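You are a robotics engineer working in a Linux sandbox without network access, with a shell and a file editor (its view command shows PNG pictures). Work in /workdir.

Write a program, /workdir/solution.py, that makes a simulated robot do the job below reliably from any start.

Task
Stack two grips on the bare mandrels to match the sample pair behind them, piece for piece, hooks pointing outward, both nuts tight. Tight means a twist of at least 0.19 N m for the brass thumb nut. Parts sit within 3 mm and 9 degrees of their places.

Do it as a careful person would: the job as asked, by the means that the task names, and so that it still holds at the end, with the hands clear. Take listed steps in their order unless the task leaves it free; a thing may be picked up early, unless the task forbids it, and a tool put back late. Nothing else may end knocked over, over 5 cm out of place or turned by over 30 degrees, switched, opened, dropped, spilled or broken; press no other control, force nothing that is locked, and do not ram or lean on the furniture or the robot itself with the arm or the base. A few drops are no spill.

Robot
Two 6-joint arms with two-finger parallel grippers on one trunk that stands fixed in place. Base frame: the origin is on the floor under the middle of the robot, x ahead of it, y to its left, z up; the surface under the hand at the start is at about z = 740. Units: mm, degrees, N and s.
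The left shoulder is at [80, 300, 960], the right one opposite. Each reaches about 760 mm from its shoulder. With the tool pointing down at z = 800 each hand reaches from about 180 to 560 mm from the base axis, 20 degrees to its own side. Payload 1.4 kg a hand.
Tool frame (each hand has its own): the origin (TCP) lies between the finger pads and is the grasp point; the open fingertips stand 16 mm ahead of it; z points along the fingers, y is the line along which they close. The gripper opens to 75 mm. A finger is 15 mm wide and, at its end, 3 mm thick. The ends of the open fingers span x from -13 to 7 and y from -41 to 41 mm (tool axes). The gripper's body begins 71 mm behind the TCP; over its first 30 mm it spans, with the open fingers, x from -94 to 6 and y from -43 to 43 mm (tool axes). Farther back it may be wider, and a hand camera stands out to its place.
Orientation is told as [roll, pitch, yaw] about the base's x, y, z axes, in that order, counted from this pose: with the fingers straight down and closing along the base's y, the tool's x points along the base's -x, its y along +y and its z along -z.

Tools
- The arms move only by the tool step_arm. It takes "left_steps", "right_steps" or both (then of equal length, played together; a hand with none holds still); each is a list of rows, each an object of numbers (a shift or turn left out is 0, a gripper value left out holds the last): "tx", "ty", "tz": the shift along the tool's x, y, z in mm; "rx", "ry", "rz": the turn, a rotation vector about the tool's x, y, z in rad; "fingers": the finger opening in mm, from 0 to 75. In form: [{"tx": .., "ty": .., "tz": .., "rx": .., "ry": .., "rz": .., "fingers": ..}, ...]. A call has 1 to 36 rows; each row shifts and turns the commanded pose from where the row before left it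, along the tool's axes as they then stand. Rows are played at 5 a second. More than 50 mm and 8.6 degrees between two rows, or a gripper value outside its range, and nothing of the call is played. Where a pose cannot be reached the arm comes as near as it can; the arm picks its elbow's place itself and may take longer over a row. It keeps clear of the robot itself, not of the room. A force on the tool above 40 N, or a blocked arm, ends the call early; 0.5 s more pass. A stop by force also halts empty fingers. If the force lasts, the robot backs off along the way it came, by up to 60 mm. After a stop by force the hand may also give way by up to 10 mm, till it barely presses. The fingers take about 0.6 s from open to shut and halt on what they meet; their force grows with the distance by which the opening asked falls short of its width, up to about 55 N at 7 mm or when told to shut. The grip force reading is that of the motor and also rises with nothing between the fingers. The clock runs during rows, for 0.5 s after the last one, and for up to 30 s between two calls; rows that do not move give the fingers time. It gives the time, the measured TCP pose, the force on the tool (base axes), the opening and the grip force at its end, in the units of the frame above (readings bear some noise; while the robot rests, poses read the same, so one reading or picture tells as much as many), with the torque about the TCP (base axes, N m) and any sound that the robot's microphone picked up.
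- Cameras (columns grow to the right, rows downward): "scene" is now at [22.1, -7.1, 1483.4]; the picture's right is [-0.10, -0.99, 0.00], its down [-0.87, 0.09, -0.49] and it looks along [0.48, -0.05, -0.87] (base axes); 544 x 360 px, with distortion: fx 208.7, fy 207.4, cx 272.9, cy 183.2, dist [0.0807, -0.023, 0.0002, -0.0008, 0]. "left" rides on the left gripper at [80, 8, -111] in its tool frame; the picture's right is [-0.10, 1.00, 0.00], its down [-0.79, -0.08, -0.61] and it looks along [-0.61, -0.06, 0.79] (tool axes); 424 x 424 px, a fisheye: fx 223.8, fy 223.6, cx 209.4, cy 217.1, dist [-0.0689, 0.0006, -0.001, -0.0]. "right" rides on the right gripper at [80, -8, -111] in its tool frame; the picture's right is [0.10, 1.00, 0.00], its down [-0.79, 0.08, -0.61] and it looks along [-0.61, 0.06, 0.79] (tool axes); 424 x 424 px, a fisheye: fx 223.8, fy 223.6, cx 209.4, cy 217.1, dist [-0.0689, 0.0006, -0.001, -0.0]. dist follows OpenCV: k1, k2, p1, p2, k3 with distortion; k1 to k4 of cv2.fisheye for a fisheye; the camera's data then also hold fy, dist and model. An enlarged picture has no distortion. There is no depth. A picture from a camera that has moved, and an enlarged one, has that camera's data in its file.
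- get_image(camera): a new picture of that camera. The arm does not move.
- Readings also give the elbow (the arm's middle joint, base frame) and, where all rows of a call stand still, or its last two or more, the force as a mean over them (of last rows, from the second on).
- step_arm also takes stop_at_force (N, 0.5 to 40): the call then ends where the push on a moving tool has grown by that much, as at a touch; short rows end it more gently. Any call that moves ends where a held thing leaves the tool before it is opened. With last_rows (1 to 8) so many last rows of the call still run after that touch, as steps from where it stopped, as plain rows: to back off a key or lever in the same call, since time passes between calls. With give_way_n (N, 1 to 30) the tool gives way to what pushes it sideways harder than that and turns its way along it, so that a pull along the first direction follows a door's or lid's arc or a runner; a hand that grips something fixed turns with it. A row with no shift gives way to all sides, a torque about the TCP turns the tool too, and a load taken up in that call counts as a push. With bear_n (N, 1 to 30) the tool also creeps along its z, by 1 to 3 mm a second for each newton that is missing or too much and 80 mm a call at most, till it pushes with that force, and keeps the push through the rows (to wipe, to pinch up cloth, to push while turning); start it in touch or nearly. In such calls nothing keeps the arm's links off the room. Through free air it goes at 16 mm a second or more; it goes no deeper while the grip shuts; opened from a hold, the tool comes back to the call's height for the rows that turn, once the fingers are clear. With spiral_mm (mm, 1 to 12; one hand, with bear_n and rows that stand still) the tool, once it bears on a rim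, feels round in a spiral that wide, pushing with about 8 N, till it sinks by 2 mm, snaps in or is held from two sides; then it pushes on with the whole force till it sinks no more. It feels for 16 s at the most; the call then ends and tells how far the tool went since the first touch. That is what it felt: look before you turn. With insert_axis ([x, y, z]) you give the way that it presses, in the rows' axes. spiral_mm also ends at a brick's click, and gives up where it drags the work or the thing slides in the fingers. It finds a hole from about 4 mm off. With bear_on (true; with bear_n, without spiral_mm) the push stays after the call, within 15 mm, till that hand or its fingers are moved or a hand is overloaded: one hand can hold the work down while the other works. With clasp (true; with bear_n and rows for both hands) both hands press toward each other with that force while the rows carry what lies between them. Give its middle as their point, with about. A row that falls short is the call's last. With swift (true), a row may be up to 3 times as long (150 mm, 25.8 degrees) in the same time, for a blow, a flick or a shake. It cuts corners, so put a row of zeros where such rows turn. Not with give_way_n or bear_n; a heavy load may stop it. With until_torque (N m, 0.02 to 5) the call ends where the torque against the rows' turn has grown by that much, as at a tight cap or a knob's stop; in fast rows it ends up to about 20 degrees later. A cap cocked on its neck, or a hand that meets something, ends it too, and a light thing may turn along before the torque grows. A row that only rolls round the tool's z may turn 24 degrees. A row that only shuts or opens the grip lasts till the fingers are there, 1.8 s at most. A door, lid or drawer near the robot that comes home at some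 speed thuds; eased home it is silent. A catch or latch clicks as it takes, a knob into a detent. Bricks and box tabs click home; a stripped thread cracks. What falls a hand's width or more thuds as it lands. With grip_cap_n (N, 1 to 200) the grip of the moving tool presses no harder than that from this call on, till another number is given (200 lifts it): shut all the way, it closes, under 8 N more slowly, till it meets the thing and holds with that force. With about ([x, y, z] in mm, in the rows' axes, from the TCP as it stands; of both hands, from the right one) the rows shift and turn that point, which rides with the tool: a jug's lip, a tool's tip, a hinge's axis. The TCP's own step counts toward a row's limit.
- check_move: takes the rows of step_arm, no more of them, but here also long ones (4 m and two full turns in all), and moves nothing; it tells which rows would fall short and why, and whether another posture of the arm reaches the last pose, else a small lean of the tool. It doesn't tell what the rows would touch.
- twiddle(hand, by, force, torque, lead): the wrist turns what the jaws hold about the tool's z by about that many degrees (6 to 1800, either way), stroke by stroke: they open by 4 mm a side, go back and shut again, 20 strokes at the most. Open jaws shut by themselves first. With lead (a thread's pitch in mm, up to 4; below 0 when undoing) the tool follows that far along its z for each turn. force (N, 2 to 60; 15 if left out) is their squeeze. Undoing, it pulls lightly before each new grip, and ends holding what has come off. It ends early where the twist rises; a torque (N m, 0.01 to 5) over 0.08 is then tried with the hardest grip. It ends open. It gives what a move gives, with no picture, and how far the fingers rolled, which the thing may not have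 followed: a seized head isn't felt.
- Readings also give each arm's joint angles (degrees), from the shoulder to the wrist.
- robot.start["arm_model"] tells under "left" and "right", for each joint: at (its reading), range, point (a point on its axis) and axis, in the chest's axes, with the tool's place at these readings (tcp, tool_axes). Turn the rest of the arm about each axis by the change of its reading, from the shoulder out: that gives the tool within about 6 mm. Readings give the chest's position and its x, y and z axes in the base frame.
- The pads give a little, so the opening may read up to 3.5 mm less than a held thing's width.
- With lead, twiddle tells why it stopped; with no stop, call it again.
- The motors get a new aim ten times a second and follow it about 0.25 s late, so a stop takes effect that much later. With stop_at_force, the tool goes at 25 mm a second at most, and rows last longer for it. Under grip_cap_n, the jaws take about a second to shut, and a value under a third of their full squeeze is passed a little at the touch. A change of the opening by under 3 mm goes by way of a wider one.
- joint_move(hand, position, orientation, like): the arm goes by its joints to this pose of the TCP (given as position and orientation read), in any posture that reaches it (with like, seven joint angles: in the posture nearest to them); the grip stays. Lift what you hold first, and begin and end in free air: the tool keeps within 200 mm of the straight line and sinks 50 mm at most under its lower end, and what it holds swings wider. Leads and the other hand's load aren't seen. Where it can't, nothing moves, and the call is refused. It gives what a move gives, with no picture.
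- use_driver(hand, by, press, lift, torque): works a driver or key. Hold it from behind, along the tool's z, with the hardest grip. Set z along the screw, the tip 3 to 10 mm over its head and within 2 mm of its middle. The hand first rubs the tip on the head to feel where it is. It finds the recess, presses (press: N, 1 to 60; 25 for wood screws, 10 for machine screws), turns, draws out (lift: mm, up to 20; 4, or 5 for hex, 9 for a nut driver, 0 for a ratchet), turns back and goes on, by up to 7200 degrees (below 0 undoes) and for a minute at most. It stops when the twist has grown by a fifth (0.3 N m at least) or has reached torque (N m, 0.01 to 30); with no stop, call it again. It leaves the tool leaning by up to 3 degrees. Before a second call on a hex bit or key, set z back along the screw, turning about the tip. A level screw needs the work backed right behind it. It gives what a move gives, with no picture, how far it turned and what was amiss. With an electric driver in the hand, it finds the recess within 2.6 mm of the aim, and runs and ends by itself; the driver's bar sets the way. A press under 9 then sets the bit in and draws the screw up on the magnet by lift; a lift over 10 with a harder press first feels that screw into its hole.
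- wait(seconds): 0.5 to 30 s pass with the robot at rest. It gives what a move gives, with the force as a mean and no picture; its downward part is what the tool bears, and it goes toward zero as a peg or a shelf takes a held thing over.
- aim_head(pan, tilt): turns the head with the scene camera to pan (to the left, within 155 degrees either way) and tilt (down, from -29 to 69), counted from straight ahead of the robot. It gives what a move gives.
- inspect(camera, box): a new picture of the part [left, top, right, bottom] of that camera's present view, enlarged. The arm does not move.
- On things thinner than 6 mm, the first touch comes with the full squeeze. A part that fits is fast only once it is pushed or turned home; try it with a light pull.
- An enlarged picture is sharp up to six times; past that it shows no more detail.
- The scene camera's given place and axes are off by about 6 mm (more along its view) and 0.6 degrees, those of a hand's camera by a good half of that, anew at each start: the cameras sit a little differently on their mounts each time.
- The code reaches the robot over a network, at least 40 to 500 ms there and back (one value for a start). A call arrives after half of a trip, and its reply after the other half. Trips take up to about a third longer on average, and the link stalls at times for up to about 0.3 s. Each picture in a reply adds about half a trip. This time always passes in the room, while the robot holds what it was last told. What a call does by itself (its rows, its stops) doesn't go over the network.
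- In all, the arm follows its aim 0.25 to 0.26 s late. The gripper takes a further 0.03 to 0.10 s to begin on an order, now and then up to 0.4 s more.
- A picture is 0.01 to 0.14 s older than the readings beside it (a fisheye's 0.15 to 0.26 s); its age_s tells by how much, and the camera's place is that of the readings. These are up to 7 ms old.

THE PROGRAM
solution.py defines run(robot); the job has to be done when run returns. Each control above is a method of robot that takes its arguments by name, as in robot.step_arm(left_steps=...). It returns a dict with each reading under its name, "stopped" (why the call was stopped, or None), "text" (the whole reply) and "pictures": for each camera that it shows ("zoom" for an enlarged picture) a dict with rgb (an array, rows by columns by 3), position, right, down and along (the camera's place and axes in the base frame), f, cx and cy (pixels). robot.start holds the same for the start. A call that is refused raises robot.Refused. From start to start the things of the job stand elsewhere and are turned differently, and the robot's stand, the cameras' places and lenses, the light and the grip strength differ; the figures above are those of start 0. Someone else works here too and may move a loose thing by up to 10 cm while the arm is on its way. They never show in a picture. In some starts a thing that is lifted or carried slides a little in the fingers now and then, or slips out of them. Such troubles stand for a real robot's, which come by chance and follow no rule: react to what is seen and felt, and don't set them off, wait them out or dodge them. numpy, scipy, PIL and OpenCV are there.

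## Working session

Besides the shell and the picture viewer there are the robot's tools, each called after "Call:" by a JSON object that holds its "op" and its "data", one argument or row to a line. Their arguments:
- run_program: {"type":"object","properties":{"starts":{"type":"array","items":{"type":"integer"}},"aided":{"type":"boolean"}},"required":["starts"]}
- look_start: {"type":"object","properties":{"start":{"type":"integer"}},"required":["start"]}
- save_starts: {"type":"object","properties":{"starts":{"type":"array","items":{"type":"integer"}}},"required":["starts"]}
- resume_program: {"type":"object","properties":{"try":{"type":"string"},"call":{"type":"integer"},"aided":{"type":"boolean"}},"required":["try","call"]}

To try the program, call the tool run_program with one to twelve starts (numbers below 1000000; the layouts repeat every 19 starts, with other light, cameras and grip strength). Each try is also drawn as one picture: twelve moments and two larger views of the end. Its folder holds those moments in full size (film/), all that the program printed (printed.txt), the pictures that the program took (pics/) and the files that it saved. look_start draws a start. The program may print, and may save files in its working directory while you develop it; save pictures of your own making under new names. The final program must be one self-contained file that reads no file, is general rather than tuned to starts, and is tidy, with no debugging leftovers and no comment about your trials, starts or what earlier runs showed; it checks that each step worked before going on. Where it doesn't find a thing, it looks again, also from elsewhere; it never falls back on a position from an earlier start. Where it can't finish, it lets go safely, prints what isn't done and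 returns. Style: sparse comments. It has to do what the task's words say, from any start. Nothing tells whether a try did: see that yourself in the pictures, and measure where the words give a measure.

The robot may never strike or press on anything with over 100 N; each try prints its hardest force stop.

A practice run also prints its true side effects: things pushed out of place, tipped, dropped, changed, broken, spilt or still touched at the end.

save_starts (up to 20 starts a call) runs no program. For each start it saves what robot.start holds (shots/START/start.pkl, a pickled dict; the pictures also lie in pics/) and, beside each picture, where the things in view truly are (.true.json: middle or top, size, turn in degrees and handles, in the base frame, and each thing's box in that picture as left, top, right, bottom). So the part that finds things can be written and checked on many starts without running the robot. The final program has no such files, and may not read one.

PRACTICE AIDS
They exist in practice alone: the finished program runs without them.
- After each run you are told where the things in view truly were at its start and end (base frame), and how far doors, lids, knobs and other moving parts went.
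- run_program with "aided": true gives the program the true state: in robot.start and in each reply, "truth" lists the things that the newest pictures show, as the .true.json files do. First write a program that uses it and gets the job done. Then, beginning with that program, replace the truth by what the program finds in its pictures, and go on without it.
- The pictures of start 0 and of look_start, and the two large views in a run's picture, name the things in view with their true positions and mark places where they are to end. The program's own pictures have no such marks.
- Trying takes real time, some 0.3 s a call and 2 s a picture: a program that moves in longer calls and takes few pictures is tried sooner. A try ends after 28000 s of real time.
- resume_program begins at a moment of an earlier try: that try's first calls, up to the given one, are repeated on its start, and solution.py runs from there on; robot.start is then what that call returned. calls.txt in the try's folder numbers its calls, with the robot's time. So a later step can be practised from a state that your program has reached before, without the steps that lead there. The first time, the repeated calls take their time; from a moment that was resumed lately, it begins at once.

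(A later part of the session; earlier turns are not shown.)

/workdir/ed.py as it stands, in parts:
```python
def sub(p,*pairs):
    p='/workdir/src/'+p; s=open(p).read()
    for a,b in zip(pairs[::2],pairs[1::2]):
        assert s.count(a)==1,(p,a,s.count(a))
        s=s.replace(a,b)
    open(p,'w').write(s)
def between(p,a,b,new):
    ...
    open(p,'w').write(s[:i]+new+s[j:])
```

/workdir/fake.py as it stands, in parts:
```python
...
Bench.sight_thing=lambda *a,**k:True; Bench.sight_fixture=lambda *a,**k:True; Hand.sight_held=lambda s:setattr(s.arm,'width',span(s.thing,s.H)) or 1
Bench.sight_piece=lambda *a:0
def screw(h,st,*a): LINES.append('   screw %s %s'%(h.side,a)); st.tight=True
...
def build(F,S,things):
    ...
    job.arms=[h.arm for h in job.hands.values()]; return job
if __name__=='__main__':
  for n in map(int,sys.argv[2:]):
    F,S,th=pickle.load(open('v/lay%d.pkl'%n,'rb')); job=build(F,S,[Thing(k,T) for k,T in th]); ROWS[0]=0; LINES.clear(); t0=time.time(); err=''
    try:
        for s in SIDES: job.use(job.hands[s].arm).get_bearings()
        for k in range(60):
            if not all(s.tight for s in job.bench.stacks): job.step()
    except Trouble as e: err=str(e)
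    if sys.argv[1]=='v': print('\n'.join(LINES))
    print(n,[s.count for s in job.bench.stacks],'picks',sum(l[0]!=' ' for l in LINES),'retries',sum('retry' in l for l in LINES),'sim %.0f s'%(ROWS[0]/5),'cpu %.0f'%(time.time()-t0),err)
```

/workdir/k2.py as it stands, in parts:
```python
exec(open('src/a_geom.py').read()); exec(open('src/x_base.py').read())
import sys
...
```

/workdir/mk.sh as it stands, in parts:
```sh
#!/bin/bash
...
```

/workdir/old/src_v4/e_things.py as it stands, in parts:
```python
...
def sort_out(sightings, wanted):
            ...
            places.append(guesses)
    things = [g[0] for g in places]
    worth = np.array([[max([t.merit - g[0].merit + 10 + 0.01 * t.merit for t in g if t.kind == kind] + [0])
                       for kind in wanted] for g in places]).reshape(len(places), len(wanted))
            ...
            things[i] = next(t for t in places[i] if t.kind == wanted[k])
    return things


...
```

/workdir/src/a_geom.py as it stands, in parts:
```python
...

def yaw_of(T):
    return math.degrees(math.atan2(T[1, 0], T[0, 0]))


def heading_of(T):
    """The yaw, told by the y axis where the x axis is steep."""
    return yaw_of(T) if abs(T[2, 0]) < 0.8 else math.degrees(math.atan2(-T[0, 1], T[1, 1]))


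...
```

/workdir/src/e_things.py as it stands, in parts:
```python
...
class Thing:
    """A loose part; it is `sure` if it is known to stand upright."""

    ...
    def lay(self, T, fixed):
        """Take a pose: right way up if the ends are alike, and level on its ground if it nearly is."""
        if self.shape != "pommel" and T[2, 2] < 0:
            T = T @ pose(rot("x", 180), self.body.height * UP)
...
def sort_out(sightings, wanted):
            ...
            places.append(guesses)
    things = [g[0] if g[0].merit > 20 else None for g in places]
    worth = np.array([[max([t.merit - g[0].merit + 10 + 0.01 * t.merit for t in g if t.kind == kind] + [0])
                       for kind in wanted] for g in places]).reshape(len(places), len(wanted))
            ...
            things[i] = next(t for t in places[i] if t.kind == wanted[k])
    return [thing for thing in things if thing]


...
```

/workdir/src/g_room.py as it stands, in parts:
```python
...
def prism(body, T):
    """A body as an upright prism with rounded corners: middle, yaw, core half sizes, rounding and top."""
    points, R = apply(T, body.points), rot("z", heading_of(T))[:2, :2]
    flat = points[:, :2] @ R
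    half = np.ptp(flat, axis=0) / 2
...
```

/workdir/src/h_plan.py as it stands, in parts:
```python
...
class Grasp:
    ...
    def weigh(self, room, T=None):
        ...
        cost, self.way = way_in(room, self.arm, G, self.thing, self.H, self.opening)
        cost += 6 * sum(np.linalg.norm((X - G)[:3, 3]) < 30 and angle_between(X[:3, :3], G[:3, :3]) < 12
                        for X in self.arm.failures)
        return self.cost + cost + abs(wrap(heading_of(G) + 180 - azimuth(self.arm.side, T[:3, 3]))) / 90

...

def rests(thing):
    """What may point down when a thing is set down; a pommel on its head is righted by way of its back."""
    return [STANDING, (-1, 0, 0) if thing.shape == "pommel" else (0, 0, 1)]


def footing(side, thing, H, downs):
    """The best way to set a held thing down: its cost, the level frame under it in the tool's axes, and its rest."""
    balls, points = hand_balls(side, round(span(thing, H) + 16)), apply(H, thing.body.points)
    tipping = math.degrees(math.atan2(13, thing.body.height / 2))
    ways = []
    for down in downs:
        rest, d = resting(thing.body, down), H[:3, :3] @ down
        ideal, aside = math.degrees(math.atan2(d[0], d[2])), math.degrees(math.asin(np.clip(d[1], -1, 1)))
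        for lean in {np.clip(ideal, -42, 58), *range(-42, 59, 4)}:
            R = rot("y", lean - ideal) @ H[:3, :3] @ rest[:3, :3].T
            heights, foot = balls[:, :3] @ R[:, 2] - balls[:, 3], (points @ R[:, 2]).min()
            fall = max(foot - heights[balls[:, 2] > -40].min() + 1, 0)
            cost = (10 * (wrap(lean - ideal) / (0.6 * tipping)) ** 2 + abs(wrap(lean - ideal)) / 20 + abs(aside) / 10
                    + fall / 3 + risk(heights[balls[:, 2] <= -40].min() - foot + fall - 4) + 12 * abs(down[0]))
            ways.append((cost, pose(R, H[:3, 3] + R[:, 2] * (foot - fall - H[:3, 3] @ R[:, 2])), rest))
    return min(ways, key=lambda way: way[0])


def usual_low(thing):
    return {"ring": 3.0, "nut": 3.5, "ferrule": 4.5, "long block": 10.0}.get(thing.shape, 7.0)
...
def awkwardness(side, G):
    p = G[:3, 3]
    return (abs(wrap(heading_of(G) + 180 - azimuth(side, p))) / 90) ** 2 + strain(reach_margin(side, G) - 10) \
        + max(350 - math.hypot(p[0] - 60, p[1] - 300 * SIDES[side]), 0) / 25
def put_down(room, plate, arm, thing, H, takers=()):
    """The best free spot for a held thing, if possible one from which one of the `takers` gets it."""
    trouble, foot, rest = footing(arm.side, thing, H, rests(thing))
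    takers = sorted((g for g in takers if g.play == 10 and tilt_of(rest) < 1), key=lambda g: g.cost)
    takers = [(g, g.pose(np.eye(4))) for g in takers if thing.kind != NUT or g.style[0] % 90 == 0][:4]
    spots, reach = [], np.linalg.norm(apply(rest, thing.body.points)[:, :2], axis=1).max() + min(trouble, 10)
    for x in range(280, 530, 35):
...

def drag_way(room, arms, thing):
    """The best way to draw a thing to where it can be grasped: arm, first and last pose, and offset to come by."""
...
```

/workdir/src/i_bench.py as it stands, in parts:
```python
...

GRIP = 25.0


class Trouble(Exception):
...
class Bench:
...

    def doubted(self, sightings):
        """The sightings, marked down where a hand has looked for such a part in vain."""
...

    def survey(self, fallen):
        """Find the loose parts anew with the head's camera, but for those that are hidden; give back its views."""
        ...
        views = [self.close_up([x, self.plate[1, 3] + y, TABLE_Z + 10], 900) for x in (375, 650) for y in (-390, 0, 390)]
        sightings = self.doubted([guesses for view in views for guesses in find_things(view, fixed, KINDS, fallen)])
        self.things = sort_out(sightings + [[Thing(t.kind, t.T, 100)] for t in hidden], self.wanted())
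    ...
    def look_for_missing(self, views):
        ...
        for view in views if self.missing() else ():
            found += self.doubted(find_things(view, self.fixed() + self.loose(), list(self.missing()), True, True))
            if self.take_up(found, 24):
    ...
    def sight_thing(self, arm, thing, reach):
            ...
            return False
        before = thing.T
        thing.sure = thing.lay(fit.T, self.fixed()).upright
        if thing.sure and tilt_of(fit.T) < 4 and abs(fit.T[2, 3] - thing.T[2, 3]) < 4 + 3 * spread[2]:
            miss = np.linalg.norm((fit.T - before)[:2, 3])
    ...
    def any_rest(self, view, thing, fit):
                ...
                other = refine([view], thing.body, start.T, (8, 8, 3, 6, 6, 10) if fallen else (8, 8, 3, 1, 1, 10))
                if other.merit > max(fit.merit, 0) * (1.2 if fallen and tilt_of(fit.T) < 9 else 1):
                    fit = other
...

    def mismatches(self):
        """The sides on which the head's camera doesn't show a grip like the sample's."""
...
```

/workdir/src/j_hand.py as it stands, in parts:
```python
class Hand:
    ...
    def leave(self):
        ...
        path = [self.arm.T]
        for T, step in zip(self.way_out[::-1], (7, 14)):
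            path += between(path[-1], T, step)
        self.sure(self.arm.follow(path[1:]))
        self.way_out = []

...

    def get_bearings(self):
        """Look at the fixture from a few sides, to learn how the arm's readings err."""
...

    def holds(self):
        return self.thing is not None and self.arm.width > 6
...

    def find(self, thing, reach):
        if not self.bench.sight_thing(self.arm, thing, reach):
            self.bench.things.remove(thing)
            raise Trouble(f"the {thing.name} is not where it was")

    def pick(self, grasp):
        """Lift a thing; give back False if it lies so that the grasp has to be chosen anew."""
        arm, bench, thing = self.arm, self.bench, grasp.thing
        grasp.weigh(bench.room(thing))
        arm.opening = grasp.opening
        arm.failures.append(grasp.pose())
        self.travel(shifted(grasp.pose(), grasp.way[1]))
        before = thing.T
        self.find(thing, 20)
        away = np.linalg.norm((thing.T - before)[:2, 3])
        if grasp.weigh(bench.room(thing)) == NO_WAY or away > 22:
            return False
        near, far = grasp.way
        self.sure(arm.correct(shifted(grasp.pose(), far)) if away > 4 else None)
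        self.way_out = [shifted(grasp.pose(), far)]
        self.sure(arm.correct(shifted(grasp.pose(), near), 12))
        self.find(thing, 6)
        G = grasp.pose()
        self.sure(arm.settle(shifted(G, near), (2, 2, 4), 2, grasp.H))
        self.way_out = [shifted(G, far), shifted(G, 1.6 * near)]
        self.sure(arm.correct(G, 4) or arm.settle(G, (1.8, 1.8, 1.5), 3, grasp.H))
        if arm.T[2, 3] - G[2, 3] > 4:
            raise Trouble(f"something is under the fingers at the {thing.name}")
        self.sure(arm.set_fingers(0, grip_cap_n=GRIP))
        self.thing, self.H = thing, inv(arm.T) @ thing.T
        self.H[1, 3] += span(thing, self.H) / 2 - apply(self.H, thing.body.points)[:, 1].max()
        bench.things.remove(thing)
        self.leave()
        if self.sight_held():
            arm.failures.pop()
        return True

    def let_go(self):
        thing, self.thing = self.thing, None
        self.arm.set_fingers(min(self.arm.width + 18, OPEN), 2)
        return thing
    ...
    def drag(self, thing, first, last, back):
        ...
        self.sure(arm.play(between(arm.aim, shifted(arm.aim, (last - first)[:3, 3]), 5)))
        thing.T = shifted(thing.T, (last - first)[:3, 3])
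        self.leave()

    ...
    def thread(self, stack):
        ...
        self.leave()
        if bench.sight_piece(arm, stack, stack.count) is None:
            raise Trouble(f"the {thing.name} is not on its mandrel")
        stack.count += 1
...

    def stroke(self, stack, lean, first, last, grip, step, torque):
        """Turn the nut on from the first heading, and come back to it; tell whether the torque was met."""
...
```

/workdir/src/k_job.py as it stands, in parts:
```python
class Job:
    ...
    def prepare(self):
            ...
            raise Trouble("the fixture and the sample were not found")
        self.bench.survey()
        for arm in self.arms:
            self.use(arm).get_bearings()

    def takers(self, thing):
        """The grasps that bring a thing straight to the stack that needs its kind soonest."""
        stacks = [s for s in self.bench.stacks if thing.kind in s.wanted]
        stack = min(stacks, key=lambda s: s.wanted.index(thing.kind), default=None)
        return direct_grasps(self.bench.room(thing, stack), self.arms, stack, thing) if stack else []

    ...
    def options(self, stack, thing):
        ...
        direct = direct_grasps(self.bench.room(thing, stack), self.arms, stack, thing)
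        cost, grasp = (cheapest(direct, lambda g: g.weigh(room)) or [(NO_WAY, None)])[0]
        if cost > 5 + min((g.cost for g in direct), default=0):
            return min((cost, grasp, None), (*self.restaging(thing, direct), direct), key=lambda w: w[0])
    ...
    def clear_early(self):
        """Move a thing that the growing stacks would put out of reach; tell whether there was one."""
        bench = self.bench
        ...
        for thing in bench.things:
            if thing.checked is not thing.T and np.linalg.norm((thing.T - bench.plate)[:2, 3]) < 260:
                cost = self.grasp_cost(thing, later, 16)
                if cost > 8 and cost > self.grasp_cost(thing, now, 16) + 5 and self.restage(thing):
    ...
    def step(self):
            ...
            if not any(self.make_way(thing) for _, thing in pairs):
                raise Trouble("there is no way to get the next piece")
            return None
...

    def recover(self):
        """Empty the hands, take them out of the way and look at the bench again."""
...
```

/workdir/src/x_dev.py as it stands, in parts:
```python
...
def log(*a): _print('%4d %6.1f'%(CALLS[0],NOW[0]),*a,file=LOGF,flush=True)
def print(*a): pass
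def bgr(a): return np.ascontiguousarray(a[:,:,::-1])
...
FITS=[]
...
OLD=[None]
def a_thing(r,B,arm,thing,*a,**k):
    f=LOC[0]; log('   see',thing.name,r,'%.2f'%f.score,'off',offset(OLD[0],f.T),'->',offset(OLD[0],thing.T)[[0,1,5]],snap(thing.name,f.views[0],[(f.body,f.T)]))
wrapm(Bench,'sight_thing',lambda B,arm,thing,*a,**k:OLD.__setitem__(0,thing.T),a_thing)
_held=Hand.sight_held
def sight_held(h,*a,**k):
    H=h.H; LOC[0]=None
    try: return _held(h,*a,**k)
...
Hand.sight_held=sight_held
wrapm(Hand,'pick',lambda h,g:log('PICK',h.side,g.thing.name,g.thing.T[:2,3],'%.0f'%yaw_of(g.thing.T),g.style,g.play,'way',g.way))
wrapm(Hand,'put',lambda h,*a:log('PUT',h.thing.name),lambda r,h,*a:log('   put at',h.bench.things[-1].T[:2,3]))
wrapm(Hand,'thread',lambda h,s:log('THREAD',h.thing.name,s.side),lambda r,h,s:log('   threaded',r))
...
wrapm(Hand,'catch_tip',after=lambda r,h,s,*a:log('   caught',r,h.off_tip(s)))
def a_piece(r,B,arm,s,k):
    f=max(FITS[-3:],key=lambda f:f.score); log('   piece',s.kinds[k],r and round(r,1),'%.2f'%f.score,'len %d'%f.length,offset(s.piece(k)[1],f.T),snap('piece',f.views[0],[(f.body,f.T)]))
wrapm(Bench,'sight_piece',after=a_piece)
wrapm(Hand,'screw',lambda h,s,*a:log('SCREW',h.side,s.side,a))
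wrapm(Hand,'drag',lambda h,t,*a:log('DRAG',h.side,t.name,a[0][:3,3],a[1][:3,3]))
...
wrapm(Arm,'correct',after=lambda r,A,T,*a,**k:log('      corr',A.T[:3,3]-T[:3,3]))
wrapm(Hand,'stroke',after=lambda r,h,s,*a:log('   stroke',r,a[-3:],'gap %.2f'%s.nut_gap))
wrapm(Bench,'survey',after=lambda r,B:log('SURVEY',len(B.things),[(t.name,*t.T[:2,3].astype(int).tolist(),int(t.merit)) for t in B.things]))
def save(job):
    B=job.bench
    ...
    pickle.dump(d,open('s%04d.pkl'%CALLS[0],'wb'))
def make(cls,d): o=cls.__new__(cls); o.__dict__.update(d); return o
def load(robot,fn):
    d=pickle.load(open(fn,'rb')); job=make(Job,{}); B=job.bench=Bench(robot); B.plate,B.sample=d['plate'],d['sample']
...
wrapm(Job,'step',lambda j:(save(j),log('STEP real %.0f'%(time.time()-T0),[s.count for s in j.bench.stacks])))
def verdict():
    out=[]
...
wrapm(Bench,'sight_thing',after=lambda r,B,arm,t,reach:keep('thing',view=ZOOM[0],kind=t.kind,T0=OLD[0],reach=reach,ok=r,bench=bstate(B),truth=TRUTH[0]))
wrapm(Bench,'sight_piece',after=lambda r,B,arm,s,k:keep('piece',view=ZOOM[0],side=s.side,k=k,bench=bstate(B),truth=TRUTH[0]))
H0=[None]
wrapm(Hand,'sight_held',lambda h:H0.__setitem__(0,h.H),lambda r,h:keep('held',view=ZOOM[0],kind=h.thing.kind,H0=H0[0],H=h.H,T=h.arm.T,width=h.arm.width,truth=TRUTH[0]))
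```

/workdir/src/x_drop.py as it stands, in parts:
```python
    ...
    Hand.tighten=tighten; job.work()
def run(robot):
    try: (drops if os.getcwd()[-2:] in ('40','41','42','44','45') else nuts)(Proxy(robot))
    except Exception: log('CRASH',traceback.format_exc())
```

```bash
cd /workdir && cat > /tmp/e3.py <<'EOF'
import sys; sys.path.insert(0,'/workdir')
from ed import *
sub('a_geom.py','''    """The yaw, told by the y axis where the x axis is steep."""
    return yaw_of(T) if abs(T[2, 0]) < 0.8 else math.degrees(math.atan2(-T[0, 1], T[1, 1]))
''','''    """The level direction square to a pose's y axis."""
    return math.degrees(math.atan2(-T[0, 1], T[1, 1]))
''')
sub('g_room.py','''    points, R = apply(T, body.points), rot("z", heading_of(T))[:2, :2]
''','''    points, R = apply(T, body.points), rot("z", yaw_of(T) if abs(T[2, 0]) < 0.8 else heading_of(T))[:2, :2]
''')
sub('h_plan.py','heading_of(G) + 180 - azimuth(self','heading_of(G) - azimuth(self','heading_of(G) + 180 - azimuth(side','heading_of(G) - azimuth(side')
sub('e_things.py','''and T[2, 2] < 0:''','''and T[2, 2] < -0.5:''',
'''"""A loose part; it is `sure` if it is known to stand upright."""''','''"""A loose part; it is `sure` if there is no doubt about how it rests."""''')
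sub('i_bench.py','''        before = thing.T
        thing.sure = thing.lay(fit.T, self.fixed()).upright
        if thing.sure and tilt_of''','''        before, thing.sure = thing.T, True
        if thing.lay(fit.T, self.fixed()).upright and tilt_of''',
'''(1.2 if fallen and tilt_of(fit.T) < 9 else 1):''','''(1.2 if fallen and tilt_of(fit.T) < 9 else 1.05):''')
sub('j_hand.py','''        for T, step in zip(self.way_out[::-1], (7, 14)):
            path += between(path[-1], T, step)
''','''        for T, step in zip(self.way_out[::-1], (7, 14)):
            if T[2, 3] > path[0][2, 3] - 5:
                path += between(path[-1], T, step)
''')
between('j_hand.py','    def get_bearings','    def holds','''    def go_near(self, T):
        """Go to T, or as little nearer to or farther from the shoulder as is easy; tell whether that could be done."""
        for way in sorted(range(-100, 400, 20), key=abs):
            X = shifted(T, -way * outward(self.side, T[:3, 3]))
            if self.arm.margin(X) >= 15:
                self.travel(X)
                return True
        return False

    def get_bearings(self):
        """Look at the fixture from a few sides, to learn how the arm's readings err."""
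        plate, seen = self.bench.plate[:3, 3], 0
        for aside, back, z, lean in ((0, 170, 985, 10), (-55, 110, 960, 20), (55, 110, 960, 20)):
            heading = azimuth(self.side, plate) + aside
            if self.go_near(pose(tool_axes(heading, lean), plate * [1, 1, 0] + rot("z", heading) @ [-back, 0, z])):
                seen += self.bench.sight_fixture(self.arm)
        return seen > 0

''')
between('j_hand.py','    def find(self','    def drag','''    def find(self, thing, reach):
        if not self.bench.sight_thing(self.arm, thing, reach):
            self.bench.things.remove(thing)
            self.bench.let_downs.append(thing)
            raise Trouble(f"the {thing.name} is not where it was")

    def still_suits(self, grasp, reach):
        """Look at a grasp's thing; tell whether it lies much as it did when the grasp was chosen."""
        before, upright = grasp.pose(), grasp.thing.upright
        self.find(grasp.thing, reach)
        return grasp.thing.upright == upright and alike(before, grasp.pose(), 24, 25)

    def pick(self, grasp):
        """Lift a thing; give back False if it lies so that the grasp has to be chosen anew."""
        arm, bench, thing = self.arm, self.bench, grasp.thing
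        grasp.weigh(bench.room(thing))
        arm.opening, planned = grasp.opening, grasp.pose()
        arm.failures.append(planned)
        self.travel(shifted(planned, grasp.way[1]))
        if not self.still_suits(grasp, 20) or grasp.weigh(bench.room(thing)) == NO_WAY:
            return False
        near, far = grasp.way
        self.sure(None if alike(planned, grasp.pose(), 4, 10) else arm.correct(shifted(grasp.pose(), far)))
        self.way_out = [shifted(grasp.pose(), far)]
        self.sure(arm.correct(shifted(grasp.pose(), near), 12))
        if not self.still_suits(grasp, 6):
            return False
        G = grasp.pose()
        self.sure(arm.settle(shifted(G, near), (2, 2, 4), 2, grasp.H))
        self.way_out = [shifted(G, far), shifted(G, 1.6 * near)]
        self.sure(arm.correct(G, 4) or arm.settle(G, (1.8, 1.8, 1.5), 3, grasp.H))
        if arm.T[2, 3] - G[2, 3] > 4:
            raise Trouble(f"something is under the fingers at the {thing.name}")
        self.sure(arm.set_fingers(0, grip_cap_n=GRIP))
        self.thing, self.H = thing, inv(arm.T) @ thing.T
        self.H[1, 3] += span(thing, self.H) / 2 - apply(self.H, thing.body.points)[:, 1].max()
        bench.things.remove(thing)
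        if not self.holds():
            bench.let_downs.append(thing)
        self.leave()
        if self.sight_held():
            arm.failures.pop()
        return True

    def let_go(self):
        thing, self.thing = self.thing, None
        self.arm.set_fingers(min(self.arm.width + 18, OPEN), 2)
        return thing

    def put(self, takers=()):
        """Set the held thing down on a free spot, if possible where one of the `takers` gets it."""
        arm, bench, thing = self.arm, self.bench, self.thing
        for _ in range(3):
            _, spot = put_down(bench.room(finished=True), bench.plate, arm, thing, self.H, takers)
            if spot is None:
                raise Trouble(f"no room to put the {thing.name} down")
            before, (near, far) = self.H, spot.way
            self.travel(shifted(spot.T @ inv(footing(self.side, thing, self.H)[1]), far))
            seen = self.sight_held()
            if alike(before, self.H, 9, 9):
                break
        doubt, foot, rest = footing(self.side, thing, self.H)
        G = spot.T @ inv(foot)
        self.way_out = [shifted(G, far), shifted(G, near)]
        self.sure(arm.correct(shifted(G, near), 12))
        arm.correct(shifted(G, -3 * UP), 3)
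        if not self.holds():
            raise Trouble(f"the {thing.name} is not between the fingers")
        place = arm.T @ foot
        thing.lay(at(*place[:2, 3], TABLE_Z, yaw_of(place)) @ rest, bench.fixed())
        thing.sure = seen is not None and doubt < 2
        bench.things.append(self.let_go())
        self.leave()

''')
sub('j_hand.py','''        thing.T = shifted(thing.T, (last - first)[:3, 3])
''','''        thing.T, thing.sure = shifted(thing.T, (last - first)[:3, 3]), False
''','''        if bench.sight_piece(arm, stack, stack.count) is None:
''','''        body, T = stack.piece(stack.count)
        if bench.next_piece_gain(arm.zoom(apply(T, body.points.mean(0)), 45), stack) < 0:
''')
between('j_hand.py','    def stroke',None,'''    def turn_back(self, stack, lean, first):
        heading = heading_of(self.arm.T)
        stack.nut_gap = max(stack.nut_gap - (first - heading) / 360, 0)
        self.sure(self.arm.set_fingers(42.0) or self.turn_nut(stack, lean, heading, first, 8))

    def stroke(self, stack, lean, first, last):
        """Turn the nut on from the first heading to the last; tell whether it seems to resist."""
        self.take_nut(stack, lean, first, 40)
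        stop = self.turn_nut(stack, lean, first, last, 7, until_torque=0.35)
        resists = "torque" in (stop or "") or self.arm.torque[2] > 0.28
        self.turn_back(stack, lean, first)
        return resists

    def twist(self, stack, lean, first, last):
        """Turn the nut with the hardest grip; give back the mean twist that this takes."""
        self.take_nut(stack, lean, first, 200)
        headings, twists = np.linspace(first, max(last, first - 60), 11), []
        for a, b in zip(headings, headings[1:]):
            self.turn_nut(stack, lean, a, b, 7)
            twists.append(self.arm.torque[2])
        self.turn_back(stack, lean, first)
        return np.mean(twists[3:])

    def screw(self, stack, lean, first, last):
        """Run the nut down stroke by stroke, till it has twice in a row withstood the hardest grip."""
        arm, middle, proofs = self.arm, (first + last) / 2, 0
        arm.opening = 42.0
        self.travel(off_nut(stack, middle, lean))
        self.bench.sight_fixture(arm)
        self.way_out = [off_nut(stack, middle, lean)]
        self.sure(arm.correct(nut_grip(stack, middle, lean)) or self.turn_nut(stack, lean, middle, first, 8))
        for _ in range(int(4000 / (first - last))):
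            if proofs or self.stroke(stack, lean, first, last):
                proofs = proofs + 1 if self.twist(stack, lean, first, last) > TIGHT else 0
            if proofs == 2:
                stack.tight = True
                break
        self.sure(self.turn_nut(stack, lean, first, middle, 8))
        self.leave()
        if not stack.tight:
            raise Trouble(f"the {stack.side} nut does not get tight")
''')
sub('i_bench.py','GRIP = 25.0\n','GRIP = 25.0\nTIGHT = 0.38        # N m as read: the twist asked for, the joints\' friction and a margin\n')
sub('a_geom.py','def yaw_of(T):','''def alike(A, B, distance, angle):
    return np.linalg.norm((A - B)[:3, 3]) < distance and angle_between(A[:3, :3], B[:3, :3]) < angle


def yaw_of(T):''')
sub('h_plan.py','''        cost += 6 * sum(np.linalg.norm((X - G)[:3, 3]) < 30 and angle_between(X[:3, :3], G[:3, :3]) < 12
                        for X in self.arm.failures)
''','''        cost += 6 * sum(alike(X, G, 30, 12) for X in self.arm.failures)
''','def footing(side, thing, H, downs):','def footing(side, thing, H, downs=()):','    for down in downs:\n','    for down in downs or rests(thing):\n',
'trouble, foot, rest = footing(arm.side, thing, H, rests(thing))','doubt, foot, rest = footing(arm.side, thing, H)','min(trouble, 10)','min(doubt, 10)')
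sub('k_job.py','''        self.bench.survey()
        for arm in self.arms:
            self.use(arm).get_bearings()
''','''        views = self.bench.survey(False)
        for arm in self.arms:
            self.use(arm).get_bearings()
        self.bench.look_for_missing(itertools.chain(views, self.look_outs(self.bench.plate[:3, 3])))

    def look_outs(self, around):
        """Views of the bench from the hands, the first of them near a given point."""
        points = [apply(self.bench.plate, [x, y, 0]) for x in (-140, 30, 170) for y in range(-400, 401, 160)]
        for p in sorted(points, key=lambda p: np.linalg.norm(p - around)):
            side = "left" if p[1] > 0 else "right"
            hand = self.use(self.hands[side].arm)
            hand.arm.opening = OPEN
            if hand.go_near(pose(tool_axes(azimuth(side, p), 10), p - 50 * outward(side, p) + 220 * UP)):
                yield hand.arm.zoom(p, 170)
''',
'''    def takers(self, thing):
        """The grasps that bring a thing straight to the stack that needs its kind soonest."""
        stacks = [s for s in self.bench.stacks if thing.kind in s.wanted]
        stack = min(stacks, key=lambda s: s.wanted.index(thing.kind), default=None)
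''','''    def takers(self, thing):
        """The grasps that bring a thing, once it stands, straight to the stack that needs its kind soonest."""
        stacks = [s for s in self.bench.stacks if thing.kind in s.wanted]
        stack = min(stacks, key=lambda s: s.wanted.index(thing.kind), default=None)
''',
'''        cost, grasp = (cheapest(direct, lambda g: g.weigh(room)) or [(NO_WAY, None)])[0]
''','''        cost, grasp = (cheapest(direct if thing.upright else [], lambda g: g.weigh(room)) or [(NO_WAY, None)])[0]
''',
'''        """Move a thing that the growing stacks would put out of reach; tell whether there was one."""''',
'''        """Move a thing that is on the fixture or that the growing stacks would put out of reach, if there is one."""''',
'''            if thing.checked is not thing.T and np.linalg.norm((thing.T - bench.plate)[:2, 3]) < 260:
''','''            if lies_over(PLATE, [(PLATE, bench.plate)], thing.middle) and (self.restage(thing) or self.make_way(thing)):
                return True
            if thing.checked is not thing.T and np.linalg.norm((thing.T - bench.plate)[:2, 3]) < 260:
''')
between('k_job.py','    def recover',None,'''    def withdraw(self):
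        """Empty the hands and take them out of the way."""
        for hand in self.hands.values():
            if not hand.parked:
                hand.arm.play([hand.arm.aim] * 2)
                if hand.holds():
                    hand.put(self.takers(hand.thing))
                else:
                    hand.let_go()
        self.use()

    def recover(self):
        around = next((hand.arm.T for hand in self.hands.values() if not hand.parked), self.bench.plate)[:3, 3]
        self.withdraw()
        self.bench.look_for_missing(itertools.chain(self.bench.survey(True), self.look_outs(around)))

    def attempt(self, action):
        """Tell whether an action went through without trouble."""
        try:
            action()
        except (Trouble, self.bench.robot.Refused) as trouble:
            print(f"Trouble: {trouble}.")
            return False
        return True

    def work(self):
        troubles, fine = 0, True
        for _ in range(200):
            if troubles == 30 or all(stack.tight for stack in self.bench.stacks):
                break
            fine = self.attempt(self.step if fine else self.recover)
            troubles += not fine

    def report(self):
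        for stack in self.bench.stacks:
            if stack.wanted:
                print(f"Not done: the {stack.side} grip lacks {', '.join(map(' '.join, stack.wanted))}.")
            elif not stack.tight:
                print(f"Not done: the {stack.side} nut is not tight.")
            elif not self.bench.looks_right(stack):
                print(f"The {stack.side} grip is stacked and tight, but could not be seen to match the sample.")
''')
between('i_bench.py','    def mismatches',None,'''    def looks_right(self, stack):
        view = self.close_up(apply(self.plate, [-10, 0, 65]), 1400)
        return read_stack(view, self.plate @ at(y=SIDES[stack.side] * MANDREL_Y))[0] == stack.kinds
''')
open('/workdir/src/x_run.py','w').write('''

def run(robot):
    job = Job(robot)
    if not any(job.attempt(job.prepare) for _ in range(2)):
        print("Not done: nothing is stacked.")
        return
    job.work()
    if not any(job.attempt(job.withdraw) for _ in range(4)):
        print("Not done: the hands are not clear.")
    job.report()
''')
EOF
python3 /tmp/e3.py; grep -h "TQ 200" runs/031_start4[6-9]/log.txt | awk '{print $5,$6}' | tr '\n' ' '; grep -h "gripper_force" runs/029*/calls.txt | head -2 | cut -c1-200; head -3 runs/029_start33/calls.txt | cut -c1-200
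```

```text
grip 55.1 grip 54.8 grip 55.3 grip 56.0 grip 56.2 grip 55.7 grip 55.3 grip 55.0 grip 54.7 grip 57.1 grip 57.4 grip 57.2 1 0.1 s inspect
2 2.2 s joint_move
3 2.3 s inspect
```

```bash
cd /workdir && cat > /tmp/e4.py <<'EOF'
import sys; sys.path.insert(0,'/workdir')
from ed import *
sub('e_things.py','''    things = [g[0] if g[0].merit > 20 else None for g in places]
''','''    things = [g[0] for g in places]
''','''    return [thing for thing in things if thing]
''','''    return things
''')
between('i_bench.py','    def doubted','    def survey','''    def doubted(self, sightings, least):
        """The sightings that have the least merit, after being marked down where such a part was sought in vain."""
        for guess in itertools.chain(*sightings):
            guess.merit -= 15 * sum(t.kind == guess.kind and t.near(guess, 20) for t in self.let_downs)
        ranked = (sorted(guesses, key=lambda t: -t.merit) for guesses in sightings)
        return [guesses for guesses in ranked if guesses[0].merit > least]

''')
sub('i_bench.py','''self.doubted([guesses for view in views for guesses in find_things(view, fixed, KINDS, fallen)])''',
'''self.doubted([g for view in views for g in find_things(view, fixed, KINDS, fallen)], 20)''',
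'''            found += self.doubted(find_things(view, self.fixed() + self.loose(), list(self.missing()), True, True))''',
'''            found += self.doubted(find_things(view, self.fixed() + self.loose(), list(self.missing()), True, True), 8)''')
sub('k_job.py','''                raise Trouble("there is no way''','''                bench.let_downs += [thing for _, thing in pairs if not thing.sure]
                raise Trouble("there is no way''')
between('x_dev.py','def a_thing','_held=','''def a_thing(r,B,arm,thing,*a,**k):
    f=REST[0] or LOC[0]; REST[0]=None; log('   see',thing.name,r,'%.2f'%f.score,'' if f is LOC[0] else 'ANY (%.2f)'%LOC[0].score,'tilt %.0f'%tilt_of(f.T),'off',offset(OLD[0],f.T),'->',offset(OLD[0],thing.T)[[0,1,5]],snap(thing.name,f.views[0],[(f.body,f.T)]))
REST=[None]
wrapm(Bench,'any_rest',after=lambda r,*a:REST.__setitem__(0,r))
wrapm(Bench,'sight_thing',lambda B,arm,thing,*a,**k:OLD.__setitem__(0,thing.T),a_thing)
''')
between('x_dev.py','def a_piece','wrapm(Hand,\'screw\'','''def a_piece(r,B,v,s):
    f=FITS[-2]; log('   piece',s.kinds[s.count],'gain %.0f'%r,'%.2f'%f.score,snap('piece',f.views[0],[(f.body,f.T)]))
wrapm(Bench,'next_piece_gain',after=a_piece)
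''')
between('x_dev.py',"wrapm(Hand,'stroke'",'def save','''wrapm(Hand,'stroke',after=lambda r,h,s,*a:log('   stroke',r,'gap %.2f'%s.nut_gap))
wrapm(Hand,'twist',after=lambda r,h,s,*a:log('   TWIST %.2f'%r))
def brief(ts): return [(t.name,*t.middle[:2].astype(int).tolist(),int(t.merit),*(['tilt %.0f'%tilt_of(t.T)]*(not t.upright)),*(['plate']*bool(t.upright and t.T[2,3]>745))) for t in ts]
wrapm(Bench,'survey',after=lambda r,B,f:log('SURVEY',len(B.things),'missing',list(B.missing().elements()),brief(t for t in B.things if not t.sure or not f),'TRUTH',odd()))
def odd(): return [(t['name'],*map(int,t['centre']),t['tilt']) for t in TRUTH[0] or [] if t['tilt']%180>5 or 741<t['foot_top_z'][0] and not any(np.linalg.norm(t['centre'][:2]-s.foot[:2,3])<22 for s in JOB[0].bench.stacks)]
JOB=[None]
wrapm(Job,'__init__',lambda j,r:JOB.__setitem__(0,j))
wrapm(Bench,'take_up',after=lambda r,B,S,least:log('   take up',r,least,brief(g[0] for g in S)))
wrapm(Bench,'looks_right',after=lambda r,B,s:log('LOOKS RIGHT',r))
_ft=find_things
def find_things(view,fixed,kinds,fallen,on_plates=False):
    r=_ft(view,fixed,kinds,fallen,on_plates)
    if on_plates: keep('find%d'%NS[0],view=vd(view),kinds=kinds,bench=bstate(JOB[0].bench),truth=TRUTH[0]); snap('find',view,[(g[0].body,g[0].T) for g in r])
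    return r
''')
between('x_dev.py','def save','def make','')
between('x_dev.py','def load','def verdict','''wrapm(Job,'step',lambda j:(keep('step',bench=bstate(j.bench)),log('STEP real %.0f'%(time.time()-T0),[s.count for s in j.bench.stacks])))
''')
sub('x_dev.py',"wrapm(Bench,'sight_piece',after=lambda r,B,arm,s,k:keep('piece',view=ZOOM[0],side=s.side,k=k,bench=bstate(B),truth=TRUTH[0]))\n","",
"def print(*a): pass","def print(*a): a[0].startswith('Trouble') or log('PRINT',*a)",
"log('   put at',h.bench.things[-1].T[:2,3])","log('   put at',h.bench.things[-1].T[:2,3],'tilt %.0f'%tilt_of(h.bench.things[-1].T),h.bench.things[-1].sure)",
"'%.0f'%yaw_of(g.thing.T),g.style","'%.0f'%yaw_of(g.thing.T),'TUMBLE'*(type(g) is Tumble),g.style")
open('/workdir/src/x_go.py','w').write('''
_run=run
def run(robot):
    robot=Proxy(robot); log(os.getcwd())
    try: _run(robot)
    except Exception: log('CRASH',traceback.format_exc())
    log('END real %.0f'%(time.time()-T0),[(s.count,s.tight) for s in JOB[0].bench.stacks])
''')
open('/workdir/src/x_slip.py','w').write('''
RNG=np.random.default_rng(int(os.getcwd().split('start')[-1]) if 'start' in os.getcwd() else 0); SLIPS=[]
_travel=Hand.travel
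def travel(h,T):
    if h.thing and T[2,3]>880 and len(SLIPS)<6 and SLIPS.count(h.thing.kind)<1 and RNG.random()<(0.2 if h.thing.shape=='ring' else 0.55):
        SLIPS.append(h.thing.kind); arm=h.arm; h.leave()
        if arm.lag>12 or not arm.aim_known: arm.jump(arm.T)
        P=paced(route(h.bench.room(),h.side,arm.T,T,h.balls(),True),arm.T,34); n=min(int(len(P)*RNG.uniform(.3,1.15)),len(P))
        arm.follow(P[:n]); log('SLIP injected',h.thing.name,(arm.T@h.H)[:3,3],n,len(P)); arm.opening=arm.width+6; arm.follow(P[n:n+2] or [T]); arm.set_fingers(0.)
        if n<len(P): raise Trouble('injected')
        return
    _travel(h,T)
Hand.travel=travel
''')
EOF
python3 /tmp/e4.py; ./mk.sh run dev go slip
python3 - <<'EOF'
s=open('/workdir/fake.py').read()
s=s.replace("Bench.sight_piece=lambda *a:0","Bench.next_piece_gain=lambda *a:10; Arm.zoom=lambda *a:None")
s=s.replace("job=build(F,S,[Thing(k,T) for k,T in th]);","job=build(F,S,[Thing(k,T) for k,T in th]); tumble(job,n);")
s=s.replace("if __name__","""def tumble(job,n):
    rng=np.random.default_rng(n)
    for t in job.bench.things if 'f' in sys.argv[1] else []:
        if rng.random()<(.1 if t.shape=='ring' else .6):
            D=FALLEN[t.shape]; t.lay(at(*t.T[:2,3],TABLE_Z,rng.uniform(0,360))@resting(t.body,D[rng.integers(len(D))]),[])
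_put=Hand.put
def put(h,*a):
    t=h.thing; c=footing(h.side,t,h.H)[0]; _put(h,*a); LINES.append('   put doubt %.1f tilt %.0f'%(c,tilt_of(t.T)))
Hand.put=put
if __name__""").replace("if sys.argv[1]=='v'","if 'v' in sys.argv[1]").replace("g.style,g.play","(g.style,'TUMBLE %.0f'%tilt_of(g.thing.T)) if type(g) is Tumble else g.style,g.play").replace("range(60)","range(90)")
open('/workdir/fake.py','w').write(s)
EOF
ls v/lay*; export OMP_NUM_THREADS=1; timeout 550 python3 fake.py vf 1 | grep -A1 -E "TUMBLE|picks|DRAG" | grep -v '^--' | cut -c1-150
```

```text
2323 solution.py
undefined: set()
unknown attrs: set()
smoke ok
   0    0.0 /tmp/smoke

v/lay19.pkl
v/lay20.pkl
v/lay21.pkl
v/lay22.pkl
v/lay23.pkl
v/lay24.pkl
v/lay25.pkl
v/lay26.pkl
v/lay27.pkl
v/lay28.pklTraceback (most recent call last):
  File "/workdir/fake.py", line 45, in <module>
    F,S,th=pickle.load(open('v/lay%d.pkl'%n,'rb')); job=build(F,S,[Thing(k,T) for k,T in th]); tumble(job,n); ROWS[0]=0; LINES.clear(); t0=time.time(); err=''
                       ~~~~^^^^^^^^^^^^^^^^^^^^^^
FileNotFoundError: [Errno 2] No such file or directory: 'v/lay1.pkl'
```

```bash
cd /workdir && export OMP_NUM_THREADS=1; (timeout 550 python3 -u fake.py vf 20 22 > /tmp/o1 2>&1 &); timeout 550 python3 -u fake.py vf 19 21 > /tmp/o2 2>&1; cat /tmp/o2 /tmp/o1 | grep -A1 -E "TUMBLE|picks|DRAG|Error" | grep -v '^--' | cut -c1-150 | sed -z 's/\n   put/ | put/g'
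```

```text
l steel ferrule (440,367) (((0, 0, 1), 0, 50, 0), 'TUMBLE 90') p10 c4.6 | put doubt 1.7 tilt 0
l pale pommel (545,368) (((0, 0, -1), 0, 20, 0), 'TUMBLE 42') p10 c0.9 | put doubt 0.0 tilt 0
l brass ferrule (567,14) (((0, 0, -1), 0, 30, 0), 'TUMBLE 26') p10 c2.8 | put doubt 0.2 tilt 0
r dark long block (389,-74) (((0, 0, -1), 0, 50, 0), 'TUMBLE 90') p10 c3.9 | put doubt 1.4 tilt 0
DRAG right white ring [ 536.91 -120.19  777.2 ] [ 536.91 -190.19  777.2 ] tilt 19 m 47
r white ring (540,-176) (((0, 0, -1), 180, 30, 0), 'TUMBLE 26') p10 c3.7 | put doubt 2.1 tilt 0
19 [9, 8] picks 30 retries 0 sim 1030 s cpu 42 
r steel ferrule (357,5) (((0, 0, -1), 180, 20, 0), 'TUMBLE 26') p10 c2.8 | put doubt 0.9 tilt 0
r brass ferrule (499,-139) (((0, 0, -1), 180, 20, 0), 'TUMBLE 26') p10 c2.3 | put doubt 0.9 tilt 0
l pale short block (535,265) (((0, 0, -1), 0, 50, 0), 'TUMBLE 90') p10 c3.2 | put doubt 1.6 tilt 0
l black ring (481,345) (((0, 0, -1), 0, 20, 0), 'TUMBLE 26') p10 c2.7 | put doubt 1.2 tilt 0
l pale short block (580,-51) (((0, 0, -1), 0, 50, 0), 'TUMBLE 90') p10 c8.8 | put doubt 1.6 tilt 0
l pale pommel (571,198) (((0, 0, -1), 180, 20, 0), 'TUMBLE 90') p10 c62.1 | put doubt 61.4 tilt 0
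DRAG right brass ring [ 635.29 -383.76  777.87] [ 565.29 -383.76  777.87] tilt 40 m 62
r brass ring (569,-373) (((0, 0, -1), 0, 30, 0), 'TUMBLE 26') p10 c4.5 | put doubt 1.2 tilt 0
21 [9, 8] picks 29 retries 0 sim 923 s cpu 64 
l pale short block (521,361) (270, 20, 7.0, 0) p10 c6.2
r red ring (327,92) (((0, 0, -1), 180, 10, 0), 'TUMBLE 26') p10 c2.6 | put doubt 2.1 tilt 0
l brass ferrule (288,698) (((0, 0, -1), 0, 10, 0), 'TUMBLE 26') p10 c1.7 | put doubt 0.4 tilt 0
r dark long block (466,108) (((0, 0, 1), 0, 50, 0), 'TUMBLE 90') p10 c3.1 | put doubt 1.4 tilt 0
l white ring (308,-31) (((0, 0, -1), 0, 10, 0), 'TUMBLE 26') p10 c2.2 | put doubt 1.7 tilt 0
l dark pommel (288,454) (((0, 0, -1), 0, 10, 0), 'TUMBLE 42') p10 c0.9 | put doubt 0.1 tilt 0
r brass ring (511,-147) (((0, 0, -1), 0, 20, 0), 'TUMBLE 26') p10 c1.7 | put doubt 1.2 tilt 0
r brass nut (570,-78) (((0, 0, -1), 180, 20, 0), 'TUMBLE 30') p10 c2.8 | put doubt 1.5 tilt 0
l pale short block (490,458) (((0, 0, 1), 0, 50, 0), 'TUMBLE 90') p10 c5.5 | put doubt 1.7 tilt 0
l red ring (681,95) (((0, 0, -1), 0, 50, 0), 'TUMBLE 90') p10 c7.2 | put doubt 2.7 tilt 0
l pale pommel (489,607) (((0, 0, -1), 0, 20, 0), 'TUMBLE 42') p10 c0.5 | put doubt 0.0 tilt 0
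l brass nut (407,64) (((0, 0, 1), 0, 50, 0), 'TUMBLE 90') p10 c4.8 | put doubt 2.4 tilt 0
20 [9, 8] picks 30 retries 0 sim 961 s cpu 57 
```

```bash
cd /workdir && cat > /tmp/e5.py <<'EOF'
import sys; sys.path.insert(0,'/workdir')
from ed import *
between('h_plan.py','def rests','def usual_low','''def rests(thing):
    """What may point down when a thing is set down; a pommel on its head is righted by way of its back."""
    return [STANDING, (-1, 0, 0) if thing.shape == "pommel" else (0, 0, 1)]


def footing(side, thing, H, downs=()):
    """The best way to set a held thing down: its cost, the level frame under it in the tool's axes, and its rest."""
    balls, points = hand_balls(side, round(span(thing, H) + 16)), apply(H, thing.body.points)
    tips, tipping = balls[:, 2] > -40, math.degrees(math.atan2(13, thing.body.height / 2))
    ways = []
    for down, loss in [(down, 12 * abs(down[0])) for down in downs or rests(thing)] + [(-thing.T[2, :3], 25)]:
        rest, d = resting(thing.body, down), H[:3, :3] @ down
        ideal, aside = math.degrees(math.atan2(d[0], d[2])), math.degrees(math.asin(np.clip(d[1], -1, 1)))
        for lean in (np.clip(ideal, -42, 58), *range(-42, 59, 4)):
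            R, tilt = rot("y", lean - ideal) @ H[:3, :3] @ rest[:3, :3].T, abs(wrap(lean - ideal))
            heights, foot = balls[:, :3] @ R[:, 2] - balls[:, 3], (points @ R[:, 2]).min()
            ground = min(foot, heights[tips].min() - 1)
            cost = (loss + 10 * (tilt / (0.6 * tipping)) ** 2 + tilt / 20 + abs(aside) / 10 + (foot - ground) / 3
                    + risk(heights[~tips].min() - ground - 4))
            ways.append((cost, pose(R, H[:3, 3] + R[:, 2] * (ground - H[:3, 3] @ R[:, 2])), rest))
    return min(ways, key=lambda way: way[0])


''')
EOF
python3 /tmp/e5.py; ./mk.sh run dev go slip; export OMP_NUM_THREADS=1; tail -3 /tmp/o1; cat > k46.py <<'EOF'
from fake import *
import fake
F,S,th=pickle.load(open('v/lay21.pkl','rb')); job=build(F,S,[Thing(k,T) for k,T in th]); B=job.bench; rng=np.random.default_rng(0); out=[]
for n in range(60):
    t=B.things[n%17]; H=inv(grip_pose(t,t.T,0,25,usual_low(t)))@t.T; H=pose(rot('y',rng.uniform(-100,100))@H[:3,:3],H[:3,3]+[rng.uniform(-8,8),0,rng.uniform(-8,8)])
    arm=job.arms[n%2]; c,foot,rest=footing(arm.side,t,H); w,spot=put_down(B.room(t,finished=True),B.plate,arm,t,H)
    out.append('%.0f/%.0f'%(c,w))
print(*out)
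EOF
timeout 500 python3 k46.py
```

```text
2323 solution.py
undefined: set()
unknown attrs: set()
smoke ok
   0    0.0 /tmp/smoke

r brass nut (315,86) (270, 30, 3.5, 0) p10 c1.3
   screw right (35, 100, -30)
22 [9, 8] picks 33 retries 0 sim 1092 s cpu 64 
1/2 32/3 0/1 9/3 12/3 2/2 2/1 9/3 0/1 5/3 2/1 5/1 0/1 0/1 1/1 10/3 11/3 4/3 0/2 12/1 1/1 0/1 2/2 4/2 0/1 0/1 7/2 0/1 0/1 7/3 10/3 12/1 2/2 23/2 20/2 0/1 10/3 11/3 5/1 16/4 0/1 0/1 13/3 0/2 9/1 0/1 6/3 0/1 1/1 10/2 26/3 1/1 16/3 8/3 0/1 0/2 22/3 4/2 37/3 7/3
```

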